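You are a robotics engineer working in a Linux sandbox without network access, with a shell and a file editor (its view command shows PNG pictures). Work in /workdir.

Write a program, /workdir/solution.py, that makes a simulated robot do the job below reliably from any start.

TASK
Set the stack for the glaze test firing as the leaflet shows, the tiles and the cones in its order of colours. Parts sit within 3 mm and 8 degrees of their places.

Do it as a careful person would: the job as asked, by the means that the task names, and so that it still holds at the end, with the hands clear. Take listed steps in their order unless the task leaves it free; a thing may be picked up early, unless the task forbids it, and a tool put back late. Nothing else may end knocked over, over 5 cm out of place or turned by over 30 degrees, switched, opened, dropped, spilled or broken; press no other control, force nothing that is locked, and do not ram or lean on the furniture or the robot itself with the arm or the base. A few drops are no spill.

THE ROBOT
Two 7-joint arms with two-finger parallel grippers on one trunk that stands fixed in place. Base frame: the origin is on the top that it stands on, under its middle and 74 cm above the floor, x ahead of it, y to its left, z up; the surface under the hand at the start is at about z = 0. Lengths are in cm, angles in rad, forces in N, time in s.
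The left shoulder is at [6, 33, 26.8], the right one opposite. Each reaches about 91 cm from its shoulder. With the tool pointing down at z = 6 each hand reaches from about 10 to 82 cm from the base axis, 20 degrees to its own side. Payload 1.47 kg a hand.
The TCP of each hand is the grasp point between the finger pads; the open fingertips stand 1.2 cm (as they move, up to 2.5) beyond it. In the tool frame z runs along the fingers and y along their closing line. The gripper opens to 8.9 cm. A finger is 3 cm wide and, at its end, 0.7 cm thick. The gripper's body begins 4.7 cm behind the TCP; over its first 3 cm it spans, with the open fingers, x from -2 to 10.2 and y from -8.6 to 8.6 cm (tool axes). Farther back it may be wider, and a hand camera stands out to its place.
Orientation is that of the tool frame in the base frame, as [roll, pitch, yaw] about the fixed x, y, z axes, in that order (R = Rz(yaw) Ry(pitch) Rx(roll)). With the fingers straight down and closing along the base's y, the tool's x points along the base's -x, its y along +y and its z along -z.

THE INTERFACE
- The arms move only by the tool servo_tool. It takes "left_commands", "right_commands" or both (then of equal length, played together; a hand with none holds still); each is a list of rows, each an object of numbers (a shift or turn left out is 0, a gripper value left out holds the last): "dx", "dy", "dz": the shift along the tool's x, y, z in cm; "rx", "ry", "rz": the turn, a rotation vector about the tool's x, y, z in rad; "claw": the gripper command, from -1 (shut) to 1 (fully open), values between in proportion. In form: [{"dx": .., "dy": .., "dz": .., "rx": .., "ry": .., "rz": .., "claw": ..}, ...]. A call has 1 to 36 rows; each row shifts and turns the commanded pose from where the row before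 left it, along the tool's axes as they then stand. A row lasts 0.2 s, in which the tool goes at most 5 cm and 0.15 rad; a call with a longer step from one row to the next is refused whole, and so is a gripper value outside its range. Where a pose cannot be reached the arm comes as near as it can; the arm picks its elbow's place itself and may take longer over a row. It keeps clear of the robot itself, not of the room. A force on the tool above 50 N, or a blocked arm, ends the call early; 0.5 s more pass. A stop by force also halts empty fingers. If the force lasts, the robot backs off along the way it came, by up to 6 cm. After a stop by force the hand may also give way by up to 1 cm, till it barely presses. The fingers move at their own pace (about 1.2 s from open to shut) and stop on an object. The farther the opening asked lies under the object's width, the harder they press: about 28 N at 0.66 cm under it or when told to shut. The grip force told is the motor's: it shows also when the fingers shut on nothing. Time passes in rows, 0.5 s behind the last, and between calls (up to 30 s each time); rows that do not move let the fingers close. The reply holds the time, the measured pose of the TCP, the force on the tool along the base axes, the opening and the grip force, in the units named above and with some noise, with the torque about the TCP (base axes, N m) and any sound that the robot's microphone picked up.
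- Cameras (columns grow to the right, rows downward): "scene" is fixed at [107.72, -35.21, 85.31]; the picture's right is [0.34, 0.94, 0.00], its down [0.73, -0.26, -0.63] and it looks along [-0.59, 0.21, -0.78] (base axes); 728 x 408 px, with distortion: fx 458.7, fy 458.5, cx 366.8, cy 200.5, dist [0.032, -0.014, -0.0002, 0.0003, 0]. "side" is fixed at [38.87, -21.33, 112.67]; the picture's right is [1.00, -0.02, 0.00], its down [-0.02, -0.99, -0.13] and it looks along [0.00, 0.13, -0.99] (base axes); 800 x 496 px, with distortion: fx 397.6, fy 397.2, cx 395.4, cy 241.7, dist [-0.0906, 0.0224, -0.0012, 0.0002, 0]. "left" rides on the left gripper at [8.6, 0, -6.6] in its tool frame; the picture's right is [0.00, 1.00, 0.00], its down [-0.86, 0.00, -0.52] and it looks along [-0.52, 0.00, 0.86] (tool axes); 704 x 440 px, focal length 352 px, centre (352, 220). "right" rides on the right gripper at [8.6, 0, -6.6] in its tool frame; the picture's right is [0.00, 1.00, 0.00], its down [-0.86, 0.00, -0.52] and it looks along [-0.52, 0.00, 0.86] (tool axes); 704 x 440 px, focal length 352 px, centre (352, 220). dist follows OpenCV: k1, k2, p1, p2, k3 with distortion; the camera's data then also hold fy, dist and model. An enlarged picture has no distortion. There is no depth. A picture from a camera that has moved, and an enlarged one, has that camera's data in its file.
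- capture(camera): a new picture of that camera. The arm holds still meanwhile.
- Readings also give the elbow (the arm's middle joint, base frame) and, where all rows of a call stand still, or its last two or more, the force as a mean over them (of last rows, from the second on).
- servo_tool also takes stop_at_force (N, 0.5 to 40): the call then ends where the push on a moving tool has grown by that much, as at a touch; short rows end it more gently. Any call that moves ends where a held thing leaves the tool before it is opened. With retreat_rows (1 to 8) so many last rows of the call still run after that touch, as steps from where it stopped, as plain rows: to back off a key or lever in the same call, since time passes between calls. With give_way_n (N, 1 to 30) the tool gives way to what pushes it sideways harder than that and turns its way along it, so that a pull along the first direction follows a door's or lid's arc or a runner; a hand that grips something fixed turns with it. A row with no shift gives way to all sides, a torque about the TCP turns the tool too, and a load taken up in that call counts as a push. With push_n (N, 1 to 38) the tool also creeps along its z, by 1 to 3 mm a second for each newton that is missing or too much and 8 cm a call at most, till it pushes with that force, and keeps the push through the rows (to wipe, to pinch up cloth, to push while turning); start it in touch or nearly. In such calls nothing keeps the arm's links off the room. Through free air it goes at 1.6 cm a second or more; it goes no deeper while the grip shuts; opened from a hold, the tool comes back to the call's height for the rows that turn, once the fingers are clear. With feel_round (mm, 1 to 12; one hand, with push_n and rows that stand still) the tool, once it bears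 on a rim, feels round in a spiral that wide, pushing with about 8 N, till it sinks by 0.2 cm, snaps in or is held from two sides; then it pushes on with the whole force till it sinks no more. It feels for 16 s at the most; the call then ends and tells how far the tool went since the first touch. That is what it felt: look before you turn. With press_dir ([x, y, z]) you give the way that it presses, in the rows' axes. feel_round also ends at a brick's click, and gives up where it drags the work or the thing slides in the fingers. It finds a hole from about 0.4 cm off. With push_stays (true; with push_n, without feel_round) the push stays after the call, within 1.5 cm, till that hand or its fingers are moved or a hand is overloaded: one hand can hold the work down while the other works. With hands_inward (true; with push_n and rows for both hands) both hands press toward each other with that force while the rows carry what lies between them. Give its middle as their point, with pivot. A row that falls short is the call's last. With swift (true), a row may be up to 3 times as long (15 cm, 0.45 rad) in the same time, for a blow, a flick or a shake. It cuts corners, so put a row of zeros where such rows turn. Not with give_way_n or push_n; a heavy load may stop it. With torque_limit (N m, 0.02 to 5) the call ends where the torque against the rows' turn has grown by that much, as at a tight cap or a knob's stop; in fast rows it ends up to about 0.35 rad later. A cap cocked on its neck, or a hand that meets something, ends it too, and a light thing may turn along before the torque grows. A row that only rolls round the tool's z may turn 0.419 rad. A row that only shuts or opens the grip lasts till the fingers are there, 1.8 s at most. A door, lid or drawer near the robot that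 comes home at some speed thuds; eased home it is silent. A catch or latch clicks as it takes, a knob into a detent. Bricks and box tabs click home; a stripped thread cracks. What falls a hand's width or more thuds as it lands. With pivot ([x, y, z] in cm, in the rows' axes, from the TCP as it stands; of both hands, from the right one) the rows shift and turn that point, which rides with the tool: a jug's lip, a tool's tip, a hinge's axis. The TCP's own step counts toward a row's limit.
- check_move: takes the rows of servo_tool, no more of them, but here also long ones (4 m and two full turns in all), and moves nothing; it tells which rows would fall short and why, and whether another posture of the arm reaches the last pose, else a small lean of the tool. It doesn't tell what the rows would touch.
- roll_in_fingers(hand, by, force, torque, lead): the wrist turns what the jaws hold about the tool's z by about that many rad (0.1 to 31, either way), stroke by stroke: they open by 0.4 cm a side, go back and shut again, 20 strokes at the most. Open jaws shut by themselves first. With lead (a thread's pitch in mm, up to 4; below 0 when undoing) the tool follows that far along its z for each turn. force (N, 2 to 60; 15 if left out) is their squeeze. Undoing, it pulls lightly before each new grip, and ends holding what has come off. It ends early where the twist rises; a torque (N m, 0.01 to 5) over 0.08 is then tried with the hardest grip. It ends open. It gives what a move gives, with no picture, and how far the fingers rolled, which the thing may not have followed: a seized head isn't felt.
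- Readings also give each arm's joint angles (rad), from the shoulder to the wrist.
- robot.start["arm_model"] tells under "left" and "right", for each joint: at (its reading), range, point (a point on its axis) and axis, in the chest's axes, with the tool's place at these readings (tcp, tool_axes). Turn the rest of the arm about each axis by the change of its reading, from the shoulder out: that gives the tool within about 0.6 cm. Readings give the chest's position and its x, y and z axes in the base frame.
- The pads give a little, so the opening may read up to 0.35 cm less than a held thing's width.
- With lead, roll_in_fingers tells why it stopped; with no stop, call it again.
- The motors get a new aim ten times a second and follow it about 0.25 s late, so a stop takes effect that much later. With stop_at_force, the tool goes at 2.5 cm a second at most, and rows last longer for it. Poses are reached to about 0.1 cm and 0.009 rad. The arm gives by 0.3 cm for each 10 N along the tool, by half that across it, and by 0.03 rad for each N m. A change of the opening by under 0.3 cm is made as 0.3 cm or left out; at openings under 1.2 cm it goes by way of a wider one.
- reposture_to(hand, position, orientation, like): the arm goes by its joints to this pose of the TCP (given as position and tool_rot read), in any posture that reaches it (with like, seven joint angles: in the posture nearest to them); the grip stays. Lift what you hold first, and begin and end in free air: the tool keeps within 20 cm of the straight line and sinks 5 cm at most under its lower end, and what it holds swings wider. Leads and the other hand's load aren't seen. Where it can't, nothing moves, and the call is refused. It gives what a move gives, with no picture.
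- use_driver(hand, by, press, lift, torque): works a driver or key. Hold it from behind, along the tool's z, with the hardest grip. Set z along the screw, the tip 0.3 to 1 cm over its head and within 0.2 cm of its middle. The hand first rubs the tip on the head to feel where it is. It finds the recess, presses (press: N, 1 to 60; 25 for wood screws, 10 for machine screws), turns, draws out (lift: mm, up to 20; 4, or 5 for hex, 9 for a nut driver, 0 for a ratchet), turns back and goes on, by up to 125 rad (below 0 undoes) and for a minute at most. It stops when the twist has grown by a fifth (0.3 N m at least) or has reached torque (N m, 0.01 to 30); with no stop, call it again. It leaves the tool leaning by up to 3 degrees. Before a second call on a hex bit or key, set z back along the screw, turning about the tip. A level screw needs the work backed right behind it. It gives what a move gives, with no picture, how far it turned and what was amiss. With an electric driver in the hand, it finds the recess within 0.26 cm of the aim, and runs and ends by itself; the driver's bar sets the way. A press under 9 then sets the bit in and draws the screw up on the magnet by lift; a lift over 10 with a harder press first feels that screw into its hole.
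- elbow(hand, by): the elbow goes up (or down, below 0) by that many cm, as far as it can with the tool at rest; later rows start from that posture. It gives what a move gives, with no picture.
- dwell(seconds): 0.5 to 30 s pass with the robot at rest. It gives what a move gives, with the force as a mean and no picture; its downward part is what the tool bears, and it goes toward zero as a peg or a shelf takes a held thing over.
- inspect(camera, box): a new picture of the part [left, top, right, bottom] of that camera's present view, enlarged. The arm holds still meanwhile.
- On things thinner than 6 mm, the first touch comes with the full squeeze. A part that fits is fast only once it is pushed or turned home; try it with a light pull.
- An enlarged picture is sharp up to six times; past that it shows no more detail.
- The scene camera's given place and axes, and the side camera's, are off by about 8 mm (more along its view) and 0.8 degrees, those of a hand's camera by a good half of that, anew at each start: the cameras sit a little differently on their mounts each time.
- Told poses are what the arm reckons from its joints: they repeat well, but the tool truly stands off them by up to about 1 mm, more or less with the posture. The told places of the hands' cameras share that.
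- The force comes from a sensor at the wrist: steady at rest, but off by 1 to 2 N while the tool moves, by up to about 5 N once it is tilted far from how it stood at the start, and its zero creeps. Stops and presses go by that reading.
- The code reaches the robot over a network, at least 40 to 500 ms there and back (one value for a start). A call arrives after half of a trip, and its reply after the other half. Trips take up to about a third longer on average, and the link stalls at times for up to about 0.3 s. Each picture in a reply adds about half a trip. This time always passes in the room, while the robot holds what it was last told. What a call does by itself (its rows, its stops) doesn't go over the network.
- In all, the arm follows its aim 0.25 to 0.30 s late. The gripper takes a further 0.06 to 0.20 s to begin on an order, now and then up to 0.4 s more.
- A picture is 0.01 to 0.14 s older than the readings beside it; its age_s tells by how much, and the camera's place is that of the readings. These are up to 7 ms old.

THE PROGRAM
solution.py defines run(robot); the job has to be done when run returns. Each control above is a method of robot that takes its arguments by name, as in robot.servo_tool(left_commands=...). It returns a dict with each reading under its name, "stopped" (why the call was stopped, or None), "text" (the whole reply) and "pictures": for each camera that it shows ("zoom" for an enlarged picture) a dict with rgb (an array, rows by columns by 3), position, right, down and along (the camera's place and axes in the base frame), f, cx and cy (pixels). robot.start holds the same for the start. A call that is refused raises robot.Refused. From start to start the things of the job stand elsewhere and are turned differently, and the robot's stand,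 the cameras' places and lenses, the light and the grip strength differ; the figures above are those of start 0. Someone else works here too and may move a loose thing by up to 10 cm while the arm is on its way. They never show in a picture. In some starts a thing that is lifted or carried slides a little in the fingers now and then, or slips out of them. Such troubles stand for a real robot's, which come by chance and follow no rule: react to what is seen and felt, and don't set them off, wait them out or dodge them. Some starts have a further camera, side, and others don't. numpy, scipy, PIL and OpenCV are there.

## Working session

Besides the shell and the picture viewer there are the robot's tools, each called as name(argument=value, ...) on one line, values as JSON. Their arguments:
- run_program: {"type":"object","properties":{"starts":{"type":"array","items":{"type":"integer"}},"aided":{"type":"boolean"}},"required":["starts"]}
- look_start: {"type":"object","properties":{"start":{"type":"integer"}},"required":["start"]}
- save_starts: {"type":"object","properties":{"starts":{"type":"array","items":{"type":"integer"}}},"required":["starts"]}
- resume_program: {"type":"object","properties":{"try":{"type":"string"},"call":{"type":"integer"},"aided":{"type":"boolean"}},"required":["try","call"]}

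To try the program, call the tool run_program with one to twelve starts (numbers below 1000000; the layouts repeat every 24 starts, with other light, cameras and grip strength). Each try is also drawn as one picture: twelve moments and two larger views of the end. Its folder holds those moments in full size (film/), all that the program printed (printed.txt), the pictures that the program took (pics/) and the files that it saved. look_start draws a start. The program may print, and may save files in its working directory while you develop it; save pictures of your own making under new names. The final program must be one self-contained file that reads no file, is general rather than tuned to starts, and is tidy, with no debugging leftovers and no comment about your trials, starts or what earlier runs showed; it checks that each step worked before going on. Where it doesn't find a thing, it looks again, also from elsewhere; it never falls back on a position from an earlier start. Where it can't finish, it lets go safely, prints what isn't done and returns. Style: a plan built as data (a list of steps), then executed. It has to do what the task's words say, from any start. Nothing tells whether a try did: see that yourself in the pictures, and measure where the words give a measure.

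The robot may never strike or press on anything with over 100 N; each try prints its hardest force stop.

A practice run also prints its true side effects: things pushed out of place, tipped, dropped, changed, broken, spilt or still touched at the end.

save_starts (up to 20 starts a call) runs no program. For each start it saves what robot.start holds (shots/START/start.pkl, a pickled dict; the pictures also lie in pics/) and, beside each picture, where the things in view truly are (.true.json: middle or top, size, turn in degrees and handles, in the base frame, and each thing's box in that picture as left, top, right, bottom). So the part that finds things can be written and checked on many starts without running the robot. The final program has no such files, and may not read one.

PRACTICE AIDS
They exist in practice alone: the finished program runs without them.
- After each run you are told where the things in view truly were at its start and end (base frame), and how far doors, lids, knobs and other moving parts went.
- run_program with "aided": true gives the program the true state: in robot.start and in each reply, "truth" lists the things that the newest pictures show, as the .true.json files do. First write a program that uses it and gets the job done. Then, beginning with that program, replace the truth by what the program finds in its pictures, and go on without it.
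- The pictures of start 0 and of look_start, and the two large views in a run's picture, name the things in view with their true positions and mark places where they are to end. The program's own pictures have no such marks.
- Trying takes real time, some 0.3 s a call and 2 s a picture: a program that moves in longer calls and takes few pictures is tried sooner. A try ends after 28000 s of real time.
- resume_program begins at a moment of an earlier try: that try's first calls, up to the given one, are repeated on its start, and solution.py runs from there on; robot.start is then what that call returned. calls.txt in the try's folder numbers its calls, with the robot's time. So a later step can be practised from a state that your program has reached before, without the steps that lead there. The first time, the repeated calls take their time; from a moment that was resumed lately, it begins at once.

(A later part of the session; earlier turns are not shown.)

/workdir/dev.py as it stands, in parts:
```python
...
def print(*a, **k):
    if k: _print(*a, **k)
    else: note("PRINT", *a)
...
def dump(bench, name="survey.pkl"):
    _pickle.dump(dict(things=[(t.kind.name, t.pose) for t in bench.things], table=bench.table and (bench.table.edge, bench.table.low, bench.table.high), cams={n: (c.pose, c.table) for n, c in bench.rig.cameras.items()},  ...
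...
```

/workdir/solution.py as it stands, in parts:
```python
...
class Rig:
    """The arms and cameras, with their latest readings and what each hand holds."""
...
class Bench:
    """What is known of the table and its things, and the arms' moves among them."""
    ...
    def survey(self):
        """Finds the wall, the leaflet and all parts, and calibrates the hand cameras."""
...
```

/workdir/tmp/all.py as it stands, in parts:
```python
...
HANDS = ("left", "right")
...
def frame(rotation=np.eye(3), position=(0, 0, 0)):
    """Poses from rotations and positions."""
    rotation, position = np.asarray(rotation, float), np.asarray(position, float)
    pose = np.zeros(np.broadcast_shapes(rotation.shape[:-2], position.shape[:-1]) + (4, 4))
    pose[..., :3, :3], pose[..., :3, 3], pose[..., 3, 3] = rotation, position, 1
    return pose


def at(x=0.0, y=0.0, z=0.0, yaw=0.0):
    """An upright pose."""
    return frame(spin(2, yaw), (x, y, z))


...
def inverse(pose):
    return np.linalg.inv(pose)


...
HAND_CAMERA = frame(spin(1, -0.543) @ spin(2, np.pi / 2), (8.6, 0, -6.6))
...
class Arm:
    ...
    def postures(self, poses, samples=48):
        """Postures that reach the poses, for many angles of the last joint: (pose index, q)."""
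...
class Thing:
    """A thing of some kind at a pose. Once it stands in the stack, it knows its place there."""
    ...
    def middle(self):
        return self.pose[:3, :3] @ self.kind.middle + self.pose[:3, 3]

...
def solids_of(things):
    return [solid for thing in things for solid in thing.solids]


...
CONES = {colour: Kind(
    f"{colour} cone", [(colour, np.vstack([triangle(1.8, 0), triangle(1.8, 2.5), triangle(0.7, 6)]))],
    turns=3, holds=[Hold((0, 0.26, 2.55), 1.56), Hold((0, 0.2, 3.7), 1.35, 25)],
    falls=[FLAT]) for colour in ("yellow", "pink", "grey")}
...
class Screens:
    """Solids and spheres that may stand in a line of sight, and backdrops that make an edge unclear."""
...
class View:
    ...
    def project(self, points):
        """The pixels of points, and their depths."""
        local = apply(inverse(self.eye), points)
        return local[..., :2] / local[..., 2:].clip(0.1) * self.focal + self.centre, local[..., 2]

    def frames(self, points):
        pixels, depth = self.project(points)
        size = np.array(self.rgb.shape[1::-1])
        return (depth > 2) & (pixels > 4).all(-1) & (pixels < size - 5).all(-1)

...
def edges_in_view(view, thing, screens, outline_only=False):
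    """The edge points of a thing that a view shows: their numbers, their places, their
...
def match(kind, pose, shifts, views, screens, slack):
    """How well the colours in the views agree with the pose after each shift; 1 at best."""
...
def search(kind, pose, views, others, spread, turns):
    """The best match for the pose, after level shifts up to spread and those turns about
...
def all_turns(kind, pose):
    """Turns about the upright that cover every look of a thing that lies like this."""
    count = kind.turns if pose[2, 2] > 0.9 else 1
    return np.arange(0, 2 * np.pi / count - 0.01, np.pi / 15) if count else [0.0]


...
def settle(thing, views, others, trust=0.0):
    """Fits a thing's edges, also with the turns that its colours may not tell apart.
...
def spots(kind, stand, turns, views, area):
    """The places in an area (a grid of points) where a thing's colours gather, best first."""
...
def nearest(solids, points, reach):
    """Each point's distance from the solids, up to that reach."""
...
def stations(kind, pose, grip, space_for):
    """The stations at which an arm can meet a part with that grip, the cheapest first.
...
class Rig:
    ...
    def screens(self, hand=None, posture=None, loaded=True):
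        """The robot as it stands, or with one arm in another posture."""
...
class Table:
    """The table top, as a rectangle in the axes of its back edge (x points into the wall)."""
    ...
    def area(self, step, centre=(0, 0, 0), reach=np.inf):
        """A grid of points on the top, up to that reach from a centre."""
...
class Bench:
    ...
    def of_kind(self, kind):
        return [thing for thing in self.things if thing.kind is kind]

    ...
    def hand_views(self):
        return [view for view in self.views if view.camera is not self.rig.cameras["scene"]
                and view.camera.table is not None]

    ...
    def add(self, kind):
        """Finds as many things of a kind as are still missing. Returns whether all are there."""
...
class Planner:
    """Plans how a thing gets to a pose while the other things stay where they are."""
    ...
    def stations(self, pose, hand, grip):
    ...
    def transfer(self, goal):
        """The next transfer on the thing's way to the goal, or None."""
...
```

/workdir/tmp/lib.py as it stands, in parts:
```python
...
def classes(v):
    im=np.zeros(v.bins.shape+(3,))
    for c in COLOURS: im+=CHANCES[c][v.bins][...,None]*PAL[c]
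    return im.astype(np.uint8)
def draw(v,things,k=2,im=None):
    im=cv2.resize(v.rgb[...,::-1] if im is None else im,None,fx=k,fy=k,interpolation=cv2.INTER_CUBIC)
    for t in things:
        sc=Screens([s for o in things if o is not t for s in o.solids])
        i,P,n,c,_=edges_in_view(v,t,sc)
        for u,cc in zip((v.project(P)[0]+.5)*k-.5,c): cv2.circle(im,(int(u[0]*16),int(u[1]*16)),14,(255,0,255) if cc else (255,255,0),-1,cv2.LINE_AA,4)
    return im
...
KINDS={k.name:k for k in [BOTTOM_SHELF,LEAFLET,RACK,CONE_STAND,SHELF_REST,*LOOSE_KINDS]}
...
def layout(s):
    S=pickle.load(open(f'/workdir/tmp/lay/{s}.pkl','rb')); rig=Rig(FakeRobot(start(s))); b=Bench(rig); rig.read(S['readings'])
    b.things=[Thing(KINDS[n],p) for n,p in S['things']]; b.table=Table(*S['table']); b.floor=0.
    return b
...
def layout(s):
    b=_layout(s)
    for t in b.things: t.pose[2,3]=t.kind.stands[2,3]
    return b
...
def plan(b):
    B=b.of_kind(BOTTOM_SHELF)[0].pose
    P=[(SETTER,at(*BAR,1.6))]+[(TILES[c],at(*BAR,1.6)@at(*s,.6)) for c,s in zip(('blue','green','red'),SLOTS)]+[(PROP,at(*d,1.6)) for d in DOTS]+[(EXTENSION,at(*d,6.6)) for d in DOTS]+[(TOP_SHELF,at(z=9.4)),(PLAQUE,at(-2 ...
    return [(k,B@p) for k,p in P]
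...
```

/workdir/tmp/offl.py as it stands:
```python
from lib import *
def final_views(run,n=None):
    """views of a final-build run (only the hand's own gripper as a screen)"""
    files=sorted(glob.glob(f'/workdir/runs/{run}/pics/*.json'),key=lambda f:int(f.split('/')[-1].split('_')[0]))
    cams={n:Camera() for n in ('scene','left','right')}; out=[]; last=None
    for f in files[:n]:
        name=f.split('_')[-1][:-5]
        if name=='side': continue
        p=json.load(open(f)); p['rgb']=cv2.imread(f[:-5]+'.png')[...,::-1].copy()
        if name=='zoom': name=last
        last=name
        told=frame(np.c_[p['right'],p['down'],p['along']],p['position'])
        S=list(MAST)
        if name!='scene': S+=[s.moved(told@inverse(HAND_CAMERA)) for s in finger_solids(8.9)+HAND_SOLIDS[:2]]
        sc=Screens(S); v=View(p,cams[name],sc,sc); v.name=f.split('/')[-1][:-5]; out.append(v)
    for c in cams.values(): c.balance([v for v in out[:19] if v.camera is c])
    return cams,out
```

View /workdir/tmp/a.png

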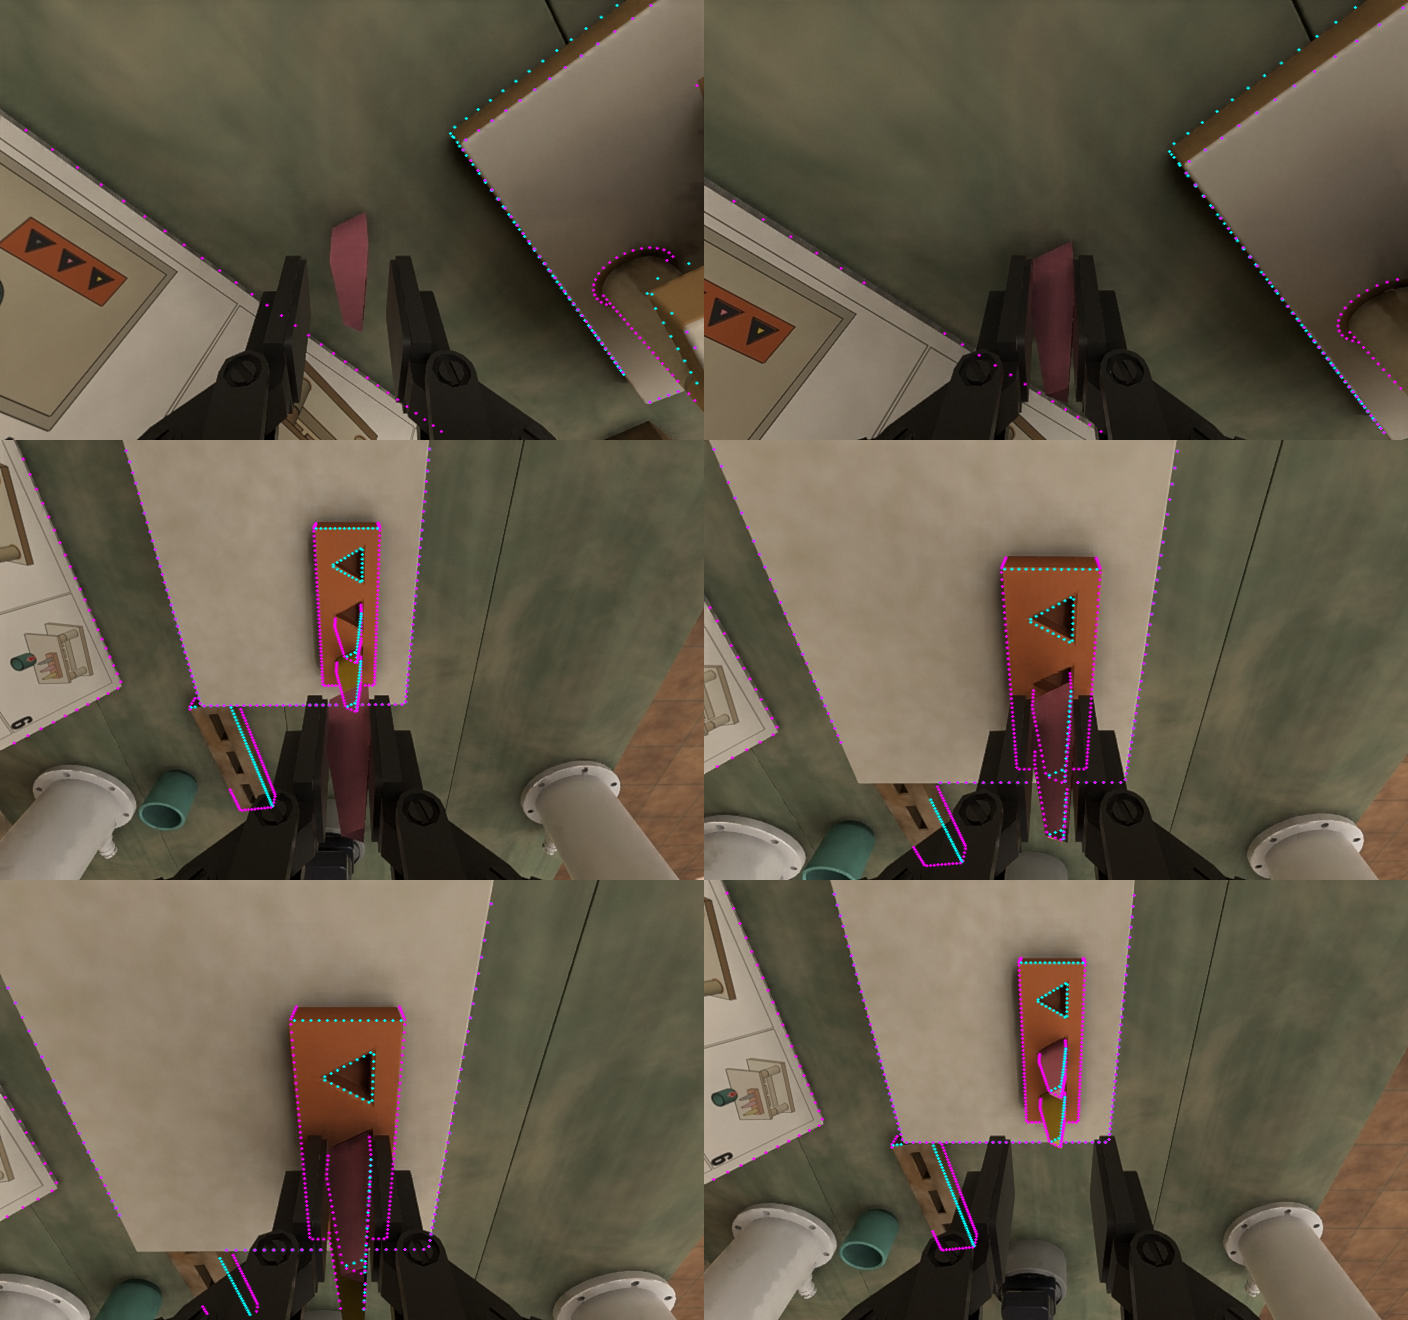

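```bash
cd /workdir/tmp && export OMP_NUM_THREADS=1 && cat > t123.py <<'EOF'
from offl import *
S=pickle.load(open('s165.pkl','rb'))
b=layout(21); b.things=[Thing(KINDS[n],p) for n,p in S['things']]; b.table=Table(*S['table'])
done=[]
for k,goal in plan(b):
    th=[t for t in b.of_kind(k) if t not in done][0];done.append(th)
    if k.name=='grey cone': break
    th.pose=goal
p=json.load(open('/workdir/runs/034_start165/pics/458_left.json'))
T=frame(np.c_[p['right'],p['down'],p['along']],p['position'])@inverse(HAND_CAMERA)
T=frame(Rotation.from_matrix(T[:3,:3]).as_matrix(),T[:3,3])
arm=b.rig.arms['left']; i,q=arm.postures(T[None],60)
pl=Planner(b,th)
for g in pl.grips[:14]:
    print(round(g.cost),[(h,len(pl.stations(th.pose,h,g)),len(pl.stations(goal,h,g))) for h in HANDS])
for qq in q[np.abs(q[:,1])<1.2]:
    b.rig.readings['left_joint angles']=qq*arm.sign
    t=time.time(); pl=Planner(b,th); tr=pl.transfer(goal)
    print(qq.round(2),None if not tr else (tr.leg.hand,round(tr.leg.station.cost),len(tr.leg.route),tr.goal[:3,3].round(1)),round(time.time()-t,1),flush=True)
EOF
python t123.py
```

```text
0 [('left', 0, 13), ('right', 0, 26)]
0 [('left', 0, 13), ('right', 0, 29)]
2 [('left', 0, 0), ('right', 0, 0)]
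2 [('left', 0, 10), ('right', 0, 26)]
2 [('left', 0, 11), ('right', 0, 26)]
2 [('left', 0, 0), ('right', 0, 0)]
3 [('left', 0, 0), ('right', 0, 0)]
3 [('left', 8, 8), ('right', 0, 33)]
3 [('left', 4, 9), ('right', 0, 30)]
3 [('left', 0, 0), ('right', 0, 0)]
6 [('left', 0, 0), ('right', 10, 0)]
6 [('left', 2, 0), ('right', 0, 0)]
6 [('left', 0, 0), ('right', 0, 0)]
6 [('left', 0, 0), ('right', 0, 0)]
[ 0.42  1.05 -1.84  1.88  1.    1.64 -1.56] ('left', 8, 3, array([41.2, -3.4, 10.8])) 1.1
[ 0.48  0.84 -1.75  1.9   0.83  1.48 -1.46] ('left', 8, 2, array([41.2, -3.4, 10.8])) 1.2
[ 0.52  0.67 -1.69  1.92  0.68  1.36 -1.36] ('left', 8, 2, array([41.2, -3.4, 10.8])) 1.3
[ 0.55  0.51 -1.63  1.94  0.54  1.28 -1.26] ('left', 8, 2, array([41.2, -3.4, 10.8])) 1.3
[ 0.57  0.38 -1.58  1.95  0.4   1.22 -1.15] ('left', 8, 2, array([41.2, -3.4, 10.8])) 1.4
[ 0.57  0.25 -1.52  1.96  0.27  1.18 -1.05] ('left', 8, 1, array([41.2, -3.4, 10.8])) 0.7
[ 0.51  0.13 -1.41  1.96  0.14  1.16 -0.95] ('left', 8, 1, array([41.2, -3.4, 10.8])) 0.5
[-0.63  0.02 -0.23  1.97  0.01  1.15 -0.85] ('left', 8, 1, array([41.2, -3.4, 10.8])) 0.6
[-2.19  0.12  1.39  1.96 -0.12  1.16 -0.75] ('left', 8, 2, array([41.2, -3.4, 10.8])) 0.8
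[-2.27  0.24  1.52  1.96 -0.26  1.18 -0.65] ('left', 8, 2, array([41.2, -3.4, 10.8])) 1.4
[-2.27  0.36  1.58  1.95 -0.39  1.22 -0.55] ('left', 8, 2, array([41.2, -3.4, 10.8])) 0.9
[-2.26  0.5   1.63  1.94 -0.53  1.27 -0.45] ('left', 8, 3, array([41.2, -3.4, 10.8])) 1.2
[-2.23  0.65  1.68  1.92 -0.67  1.35 -0.35] ('left', 8, 1, array([41.2, -3.4, 10.8])) 0.5
[-2.19  0.82  1.74  1.91 -0.81  1.46 -0.25] ('left', 8, 1, array([41.2, -3.4, 10.8])) 0.5
[-2.12  1.03  1.83  1.88 -0.98  1.62 -0.15] ('left', 8, 2, array([41.2, -3.4, 10.8])) 0.8
[-2.73 -1.05  1.3   1.88  1.    1.64 -1.56] ('left', 8, 3, array([41.2, -3.4, 10.8])) 1.3
[-2.66 -0.84  1.39  1.9   0.83  1.48 -1.46] ('left', 8, 3, array([41.2, -3.4, 10.8])) 1.0
[-2.62 -0.67  1.46  1.92  0.68  1.36 -1.36] ('left', 8, 2, array([41.2, -3.4, 10.8])) 0.8
[-2.59 -0.51  1.51  1.94  0.54  1.28 -1.26] ('left', 8, 2, array([41.2, -3.4, 10.8])) 1.1
[-2.57 -0.38  1.56  1.95  0.4   1.22 -1.15] ('left', 8, 2, array([41.2, -3.4, 10.8])) 0.8
[-2.57 -0.25  1.62  1.96  0.27  1.18 -1.05] ('left', 8, 2, array([41.2, -3.4, 10.8])) 0.9
[-2.64 -0.13  1.73  1.96  0.14  1.16 -0.95] ('left', 8, 2, array([41.2, -3.4, 10.8])) 0.8
[ 2.52 -0.02  2.91  1.97  0.01  1.15 -0.85] ('right', 17, 2, array([ 59., -27.,   0.])) 47.5
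[ 0.95 -0.12 -1.75  1.96 -0.12  1.16 -0.75] ('left', 8, 2, array([41.2, -3.4, 10.8])) 1.2
[ 0.87 -0.24 -1.63  1.96 -0.26  1.18 -0.65] ('left', 8, 2, array([41.2, -3.4, 10.8])) 1.4
[ 0.87 -0.36 -1.56  1.95 -0.39  1.22 -0.55] ('left', 8, 2, array([41.2, -3.4, 10.8])) 1.0
[ 0.89 -0.5  -1.51  1.94 -0.53  1.27 -0.45] ('left', 8, 4, array([41.2, -3.4, 10.8])) 1.2
[ 0.91 -0.65 -1.46  1.92 -0.67  1.35 -0.35] ('left', 8, 3, array([41.2, -3.4, 10.8])) 0.8
[ 0.96 -0.82 -1.4   1.91 -0.81  1.46 -0.25] ('left', 8, 6, array([41.2, -3.4, 10.8])) 2.0
[ 1.02 -1.03 -1.31  1.88 -0.98  1.62 -0.15] ('left', 8, 6, array([41.2, -3.4, 10.8])) 1.6
```

```bash
cd /workdir
cat tmp/mk.py; cat > tmp/p_sv.py <<'EOF'
def run(robot):
    bench = Bench(Rig(robot))
    bench.survey()
    dump(bench)
EOF
python tmp/mk.py tmp/p_sv.py; tail -5 solution.py | cut -c1-100; grep -n "^def run" solution.py
```

```text
import glob,sys
s=''.join(open(f).read() for f in sorted(glob.glob('/workdir/src/*.py')))+open(sys.argv[1]).read()+open('/workdir/dev.py').read()
open('/workdir/solution.py','w').write(s); compile(s,'s','exec')
        if hasattr(step, "kind"): self.skip = getattr(self, "skip", []) + [step.name]
Job.do = _do2
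_check = Job.check
Job.check = lambda self, c: _check(self, c._replace(steps=[s for s in c.steps if s.name not in getat
SALT, TRAVEL, WEIGHT = 0, 0.25, {"shelf": 0.7, "prop": 0.6, "extension": 0.5, "tile": 1.2, "cone": 1
2775:def run(robot):
2794:def run(robot):
2824:def run(robot):
```

run_program(starts=[165])

```text
start 165: the program ran to its end; ended at 109 s after 44 calls; force stops 0; side effects: none; picture: runs/035_start165/film.png
truly, at the start (base frame, cm): marked bottom shelf middle [40.0, 0.5, 0.8], turned 0.0 degrees; spigot prop middle [39.5, -14.4, 3.0], turned 48.0 degrees; prop extension middle [14.8, -4.1, 1.4], turned 153.0 degrees; spigot prop middle [30.5, -25.0, 3.0], turned 52.0 degrees; prop extension middle [-3.9, -11.1, 1.4], turned 76.0 degrees; spigot prop middle [24.8, -0.7, 3.0], turned 13.0 degrees; prop extension middle [4.2, -8.4, 1.4], turned 138.0 degrees; slotted tile setter middle [2.3, -19.8, 1.0], turned 8.0 degrees; blue trial tile middle [14.2, 10.9, 3.6], turned 8.0 degrees; green trial tile middle [20.0, 11.7, 3.6], turned 8.0 degrees; red trial tile middle [8.5, 10.0, 3.6], turned 8.0 degrees; thin top shelf middle [67.8, 7.6, 3.3], turned -17.0 degrees; cone plaque middle [47.1, -27.2, 0.8], turned -75.0 degrees; yellow witness cone middle [34.9, -12.1, 3.0], turned -2.0 degrees; pink witness cone middle [49.7, 15.5, 3.0], turned 80.0 degrees; grey witness cone middle [82.6, 5.0, 3.0], turned -16.0 degrees
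truly, at the end (base frame, cm): marked bottom shelf middle [40.0, 0.5, 0.8], turned 0.0 degrees; spigot prop middle [39.5, -14.4, 3.0], turned 48.0 degrees; prop extension middle [14.8, -4.1, 1.4], turned 153.0 degrees; spigot prop middle [30.5, -25.0, 3.0], turned 52.0 degrees; prop extension middle [-3.9, -11.1, 1.4], turned 76.0 degrees; spigot prop middle [24.8, -0.7, 3.0], turned 13.0 degrees; prop extension middle [4.2, -8.4, 1.4], turned 138.0 degrees; slotted tile setter middle [2.3, -19.8, 1.0], turned 8.0 degrees; blue trial tile middle [14.2, 10.9, 3.6], turned 8.0 degrees; green trial tile middle [20.0, 11.7, 3.6], turned 8.0 degrees; red trial tile middle [8.5, 10.0, 3.6], turned 8.0 degrees; thin top shelf middle [67.8, 7.6, 3.3], turned -17.0 degrees; cone plaque middle [47.1, -27.2, 0.8], turned -75.0 degrees; yellow witness cone middle [34.9, -12.1, 3.0], turned -2.0 degrees; pink witness cone middle [49.7, 15.5, 3.0], turned 80.0 degrees; grey witness cone middle [82.6, 5.0, 3.0], turned -16.0 degrees
sim 108 real 207 cpu 40 calls 44
```

```bash
cd /workdir; cut -c1-220 runs/035_start165/log.txt; head -44 runs/035_start165/calls.txt | tr '\n' ';'
```

```text
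[1 t2 c3] table 90.0 [ -36. -108.] [47. 28.] [2479, 0, 0, 0]
[1 t2 c3] cover 2 0.718
[3 t5 c3] table 90.0 [ -36. -108.] [47. 28.] [2483, 0, 0, 0]
[3 t5 c3] cover 3 0.441
[5 t10 c4] table 90.0 [ -37. -108.] [47. 28.] [2270, 0, 0, 0]
[5 t10 c4] cover 4 0.299
[8 t18 c6] table 90.0 [ -37. -108.] [47. 28.] [2263, 0, 0, 0]
[8 t18 c6] cover 5 0.21
[11 t24 c7] table 90.0 [ -37. -108.] [47. 29.] [2263, 0, 0, 0]
[11 t24 c7] cover 6 0.178
[16 t35 c9] table 90.0 [ -37. -108.] [47. 28.] [2273, 0, 0, 0]
[16 t35 c9] cover 7 0.152
[19 t45 c14] table 90.0 [ -37. -107.] [47. 28.] [2273, 0, 0, 0]
[19 t45 c14] cover 8 0.134
[21 t51 c15] table 90.0 [ -37. -108.] [46. 28.] [2297, 0, 0, 0]
[21 t51 c15] cover 9 0.106
[26 t63 c18] table 90.0 [ -37. -108.] [45. 28.] [2606, 0, 0, 0]
[26 t63 c18] cover 10 0.093
[26 t63 c19]     leaflet [(46.0, 22.0, 1.62), (46.0, 22.0, 1.61), (46.0, 22.0, 1.34)]
[26 t63 c19] add leaflet [(45.7, 21.98, 0.0, 0.6, 1.62)]
[26 t63 c23]     bottom shelf [(40.0, 1.0, 1.76)]
[26 t63 c23] add bottom shelf [(39.89, 0.54, 0.0, -0.0, 1.76)]
[26 t63 c24]   make way right 1
[35 t87 c25]   make way left 1
[44 t108 c28] calibrated 8 Support(share=0.9407409028876282, count=7286) [(array([0., 0., 0.]), array([0., 0., 0.])), (array([ 0.08,  0.18, -1.06]), array([-0.002,  0.006, -0.002])), (array([-0.31, -0.18, -0.5 ]), array(
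[44 t108 c30]     top shelf [(68.0, 8.0, 1.9)]
[44 t108 c30] add top shelf [(67.78, 7.56, 2.8, 163.1, 1.9)]
[44 t108 c31]     setter [(2.0, -20.0, 1.58)]
[44 t108 c31] add setter [(2.16, -19.8, 0.0, 8.3, 1.58)]
[44 t108 c33]     plaque [(47.0, -27.0, 1.66)]
[44 t108 c33] add plaque [(47.04, -27.24, 0.0, -75.4, 1.66)]
[44 t108 c33]     cup [(9.0, 20.0, 1.71)]
[44 t108 c33] add cup [(8.87, 19.69, 0.0, 0.0, 1.71)]
[44 t108 c33]     red tile [(8.0, 10.0, 1.19)]
[44 t108 c33] add red tile [(8.38, 10.1, 0.6, 7.1, 1.19)]
[44 t108 c34]     green tile [(20.0, 12.0, 1.5)]
[44 t108 c34] add green tile [(19.87, 11.72, 0.6, 7.5, 1.5)]
[44 t108 c35]     blue tile [(14.0, 11.0, 1.37)]
[44 t108 c35] add blue tile [(14.13, 10.92, 0.6, 8.0, 1.37)]
[44 t108 c36]     prop [(39.0, -14.0, 1.62), (25.0, -1.0, 1.57), (30.0, -25.0, 1.53)]
[44 t108 c36] add prop [(39.49, -14.39, 0.0, 0.0, 1.62), (24.68, -0.66, 0.0, 0.0, 1.57), (30.42, -25.0, 0.0, 0.0, 1.53)]
[44 t108 c36]     extension [(15.0, -4.0, 1.56), (-4.0, -11.0, 1.44), (4.0, -8.0, 1.42)]
[44 t108 c36] add extension [(14.73, -4.06, 0.0, 0.0, 1.56), (-4.05, -11.13, 0.0, 0.0, 1.44), (4.04, -8.42, 0.0, 0.0, 1.42)]
[44 t108 c37]     yellow cone [(35.0, -12.0, 1.55)]
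[44 t108 c37] add yellow cone [(34.85, -12.31, 0.0, 118.2, 1.55)]
[44 t108 c38]     pink cone [(50.0, 15.0, 1.64)]
[44 t108 c38] add pink cone [(49.94, 15.48, 0.0, 79.9, 1.64)]
[44 t108 c39]     grey cone [(82.0, 5.0, 1.48)]
[44 t108 c39] add grey cone [(82.48, 4.82, 0.0, -135.8, 1.48)]
[44 t108 c40]     cone stand [(75.0, -7.0, 0.85)]
[44 t108 c40] add cone stand [(74.96, -6.97, 0.0, 0.1, 0.85)]
1 1.6 s servo_tool;2 4.7 s reposture_to;3 5.0 s capture;4 10.4 s reposture_to;5 10.8 s capture;6 15.1 s reposture_to;7 17.8 s reposture_to;8 18.1 s capture;9 22.1 s reposture_to;10 24.3 s reposture_to;11 24.6 s capture;12 27.8 s reposture_to;13 31.2 s reposture_to;14 33.7 s reposture_to;15 35.3 s reposture_to;16 35.6 s capture;17 42.9 s reposture_to;18 45.0 s reposture_to;19 45.4 s capture;20 50.6 s reposture_to;21 51.0 s capture;22 55.2 s reposture_to;23 57.5 s reposture_to;24 60.0 s reposture_to;25 62.8 s reposture_to;26 63.1 s capture;27 72.4 s reposture_to;28 77.1 s reposture_to;29 77.4 s capture;30 80.0 s reposture_to;31 80.3 s capture;32 83.4 s reposture_to;33 83.7 s capture;34 87.2 s reposture_to;35 87.5 s capture;36 90.4 s reposture_to;37 95.8 s reposture_to;38 96.1 s capture;39 101.9 s reposture_to;40 102.2 s capture;41 104.1 s reposture_to;42 104.5 s capture;43 108.1 s reposture_to;44 108.4 s capture;
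```

```bash
cd /workdir/tmp && export OMP_NUM_THREADS=1 && cat > t124.py <<'EOF'
from offl import *
S=pickle.load(open('s165.pkl','rb'))
cams,vs=final_views('034_start165',20)
for n,p in S['cams'].items(): cams[n].pose=p; cams[n].calibrated=True
b=layout(21); b.rig.cameras=cams; b.views=vs; things=[Thing(KINDS[n],p) for n,p in S['things']]; b.table=Table(*S['table'])
b.things=things[:17]
views=b.hand_views()
P=np.array([(82.6,5,3)]); ims=[]
for v in views:
    if v.frames(P).all():
        u=v.project(P)[0][0].astype(int); im=cv2.copyMakeBorder(draw(v,[things[17]],1),60,60,60,60,0)[u[1]:u[1]+120,u[0]:u[0]+120]
        cl=cv2.copyMakeBorder(classes(v),60,60,60,60,0)[u[1]:u[1]+120,u[0]:u[0]+120]
        raw=cv2.copyMakeBorder(v.rgb[...,::-1].copy(),60,60,60,60,0)[u[1]:u[1]+120,u[0]:u[0]+120]
        ims.append(cv2.resize(np.vstack([raw,cl]),None,fx=2,fy=2))
cv2.imwrite('a.png',np.hstack(ims))
kind=CONES['grey']; area=b.table.area(.5); ang=all_turns(kind,at())
pl=spots(kind,at(),ang,views,area); print(pl[:15])
for p in pl[:12]:
    sc,t=search(kind,at(*p),views,b.things,1.5,ang); s=settle(t,views,b.things); print(p.round(),round(sc,2),s,t.middle.round(1),nearest(views[0].screens.solids,p[None]+(0,0,.5),2))
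EOF
python t124.py
```

```text
[[ 82.5   5.    0. ]
 [  6.   -0.5   0. ]
 [ -1.   -5.    0. ]
 [  4.5   4.    0. ]
 [  9.5 -27.5   0. ]
 [  3.5 -27.5   0. ]
 [ 11.5 -32.    0. ]
 [ -4.5   4.    0. ]
 [  1.5   5.5   0. ]
 [  6.5  26.5   0. ]
 [  9.   27.    0. ]
 [-12.5  -3.5   0. ]
 [-15.5   0.    0. ]
 [ 12.   31.5   0. ]
 [  1.5  30.    0. ]]
[82.  5.  0.] 0.6 Support(share=0.7968273978536328, count=456) [82.4  4.8  3. ] [2.]
[ 6. -0.  0.] 0.3 Support(share=0.2161516516815425, count=16) [ 3.5 -0.   3. ] [0.999]
[-1. -5.  0.] 0.56 Support(share=0.5757546306289073, count=83) [-1.1 -4.2  3. ] [0.162]
[4. 4. 0.] 0.34 Support(share=0.44997836520479595, count=150) [2.  3.6 3. ] [1.084]
[ 10. -27.   0.] 0.1 Support(share=0.2572639162433231, count=383) [ 10.9 -29.4   3. ] [2.]
[  3. -27.   0.] 0.2 Support(share=0.3630594919182015, count=457) [  2.5 -28.3   3. ] [2.]
[ 11. -32.   0.] 0.14 Support(share=0.3849581771344744, count=385) [ 11.3 -31.5   3. ] [2.]
[-4.  4.  0.] 0.32 Support(share=0.6324426159344326, count=83) [-2.5  3.6  3. ] [1.084]
[2. 6. 0.] 0.43 Support(share=0.4429656357561965, count=85) [1.5 3.6 3. ] [0.775]
[ 7. 27.  0.] 0.11 Support(share=0.22356977920381488, count=431) [ 6.  27.4  3. ] [2.]
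[ 9. 27.  0.] 0.09 Support(share=0.21390678018279505, count=396) [ 7.4 26.6  3. ] [2.]
[-12.  -3.   0.] 0.67 Support(share=0.8481981323261027, count=19) [-13.1  -2.4   3. ] [2.]
```

View /workdir/tmp/a.png

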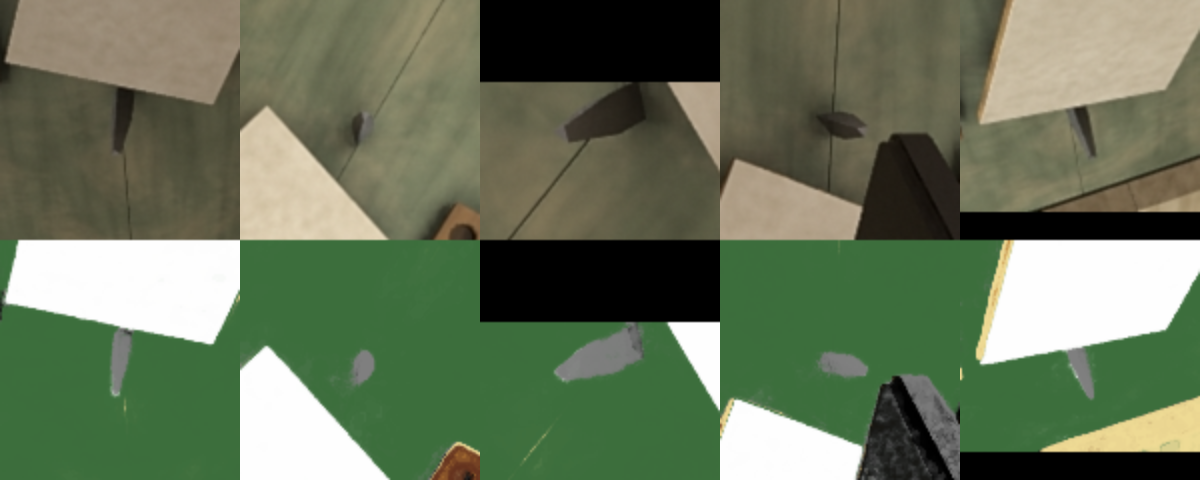

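```bash
cd /workdir/tmp && export OMP_NUM_THREADS=1 && cat > t125.py <<'EOF'
from offl import *
S=pickle.load(open('s165.pkl','rb'))
cams,vs=final_views('034_start165',20)
for n,p in S['cams'].items(): cams[n].pose=p; cams[n].calibrated=True
b=layout(21); b.rig.cameras=cams; b.views=vs; things=[Thing(KINDS[n],p) for n,p in S['things']]; b.table=Table(*S['table'])
for v in vs: v.screens=Screens(v.screens.solids+b.rig.arms['left'].column+b.rig.arms['right'].column)
b.things=things[:17]
b.add(CONES['grey']); t=b.things[-1]
ims=[]
for v in b.hand_views():
    n=len(edges_in_view(v,t,Screens(solids_of(b.things[:-1])))[0])
    if v.frames(t.middle[None]).all():
        print(v.name,n)
        u=v.project(t.middle[None])[0][0].astype(int); im=cv2.copyMakeBorder(draw(v,[t],2),160,160,160,160,0)[2*u[1]:2*u[1]+320,2*u[0]:2*u[0]+320]; ims.append(im)
ims+=[ims[0]*0]*(-len(ims)%4)
cv2.imwrite('a.png',np.vstack([np.hstack(ims[i:i+4]) for i in range(0,len(ims),4)]))
EOF
python t125.py
```

```text
    grey cone [(82.0, 5.0, 1.4), (2.0, 4.0, 0.79), (-3.0, 4.0, 0.96)]
add grey cone [(82.41, 4.76, 0.0, 104.0, 1.4)]
000_left 83
011_right 95
014_left 74
022_left 95
044_right 58
```

View /workdir/tmp/a.png

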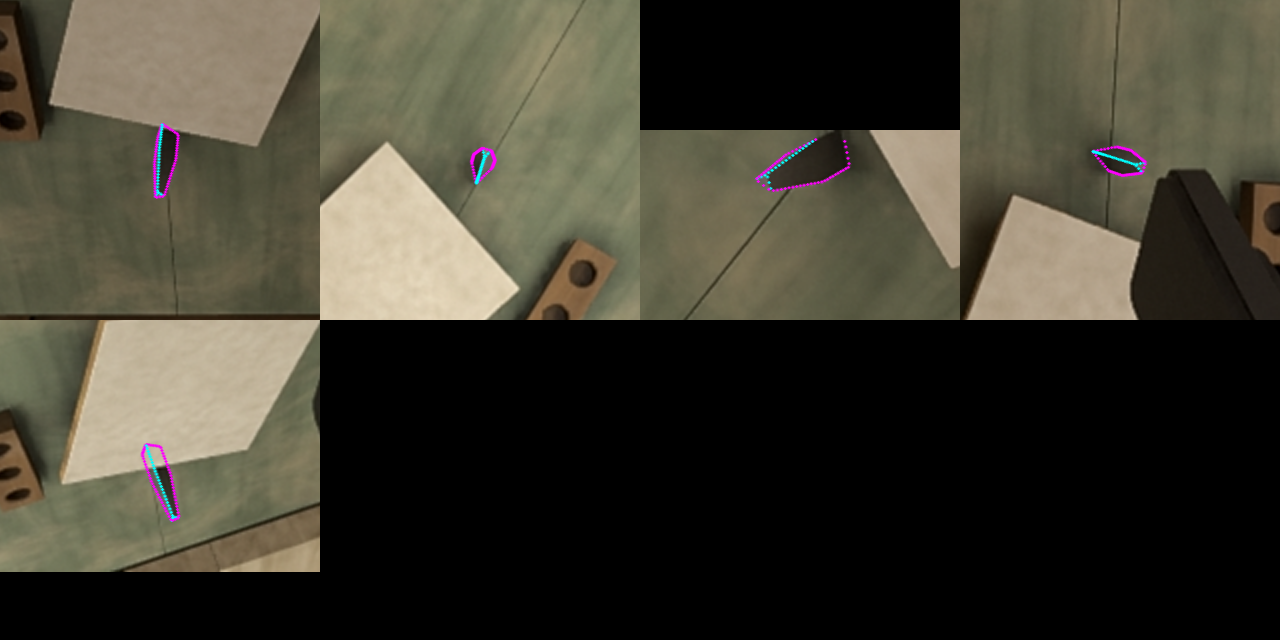

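```bash
cd /workdir && cat > tmp/t126.py <<'EOF'
import glob,re
rows=[]
for f in sorted(glob.glob('/workdir/runs/0[123]*/log.txt')):
    if int(f.split('/')[3][:3])<18: continue
    for l in open(f):
        if 'STEP' in l: break
        m=re.match(r'\[.*?\]     ([a-z ]+) (\[.*\])',l)
        if m and m[1] not in ('leaflet','bottom shelf'):
            try: c=sorted(eval(m[2]),key=lambda x:-x[2])
            except Exception: continue
            n=3 if m[1] in('prop','extension') else 1
            u=[]
            for x in c:
                if all(abs(x[0]-y[0])+abs(x[1]-y[1])>4 for y in u): u.append(x)
            if len(u)>n: rows.append((round(u[n-1][2]-u[n][2],2),f.split('/')[3],m[1],u[n-1],u[n]))
rows.sort()
for r in rows[:28]: print(r)
print(len(rows))
EOF
python tmp/t126.py
```

```text
(0.03, '018_start23', 'cone stand', (55.0, -51.0, 0.87), (36.0, -78.0, 0.84))
(0.05, '033_start152', 'grey cone', (86.0, -23.0, 1.33), (-3.0, -3.0, 1.28))
(0.09, '018_start16', 'cone stand', (95.0, -7.0, 0.85), (132.0, -26.0, 0.76))
(0.12, '027_start95', 'cone stand', (70.0, -89.0, 0.99), (55.0, -51.0, 0.87))
(0.13, '026_start66', 'cone stand', (85.0, -7.0, 0.81), (122.0, -30.0, 0.68))
(0.13, '028_start109', 'grey cone', (84.0, 3.0, 1.49), (-3.0, -3.0, 1.36))
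(0.15, '027_start80', 'cone stand', (95.0, -7.0, 0.89), (23.0, -40.0, 0.74))
(0.16, '029_start122', 'cone stand', (23.0, -35.0, 1.18), (29.0, -72.0, 1.02))
(0.18, '021_start8', 'grey cone', (86.0, -23.0, 1.42), (-4.0, -1.0, 1.24))
(0.2, '033_start145', 'cone stand', (23.0, -35.0, 1.04), (-10.0, 55.0, 0.84))
(0.22, '019_start10', 'grey cone', (86.0, -16.0, 1.39), (-13.0, -2.0, 1.17))
(0.25, '022_start38', 'cone stand', (95.0, -7.0, 0.94), (132.0, -24.0, 0.69))
(0.27, '021_start38', 'cone stand', (95.0, -7.0, 0.96), (133.0, -29.0, 0.69))
(0.28, '032_start110', 'setter', (20.0, 23.0, 1.11), (37.0, 14.0, 0.83))
(0.3, '028_start95', 'cone stand', (55.0, -51.0, 0.96), (85.0, -74.0, 0.66))
(0.34, '026_start71', 'cone stand', (55.0, -51.0, 1.03), (7.0, -49.0, 0.69))
(0.35, '025_start48', 'cone stand', (75.0, -7.0, 1.02), (112.0, -28.0, 0.67))
(0.36, '019_start23', 'grey cone', (42.0, -56.0, 1.37), (-2.0, -4.0, 1.01))
(0.41, '024_start26', 'setter', (35.0, 23.0, 1.49), (35.0, 28.0, 1.08))
(0.41, '028_start95', 'grey cone', (42.0, -56.0, 1.37), (4.0, 2.0, 0.96))
(0.43, '021_start26', 'setter', (35.0, 23.0, 1.4), (35.0, 28.0, 0.97))
(0.43, '022_start30', 'prop', (56.0, 24.0, 1.3), (6.0, 23.0, 0.87))
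(0.44, '022_start26', 'setter', (35.0, 23.0, 1.45), (35.0, 28.0, 1.01))
(0.44, '027_start80', 'grey cone', (86.0, -23.0, 1.34), (-0.0, 4.0, 0.9))
(0.44, '029_start123', 'grey cone', (24.0, -17.0, 1.53), (-4.0, -1.0, 1.09))
(0.46, '019_start12', 'grey cone', (22.0, -13.0, 1.39), (-2.0, 4.0, 0.93))
(0.46, '019_start22', 'grey cone', (15.0, -9.0, 1.28), (2.0, -4.0, 0.82))
(0.48, '024_start41', 'grey cone', (22.0, -21.0, 1.48), (-4.0, -3.0, 1.0))
106
```

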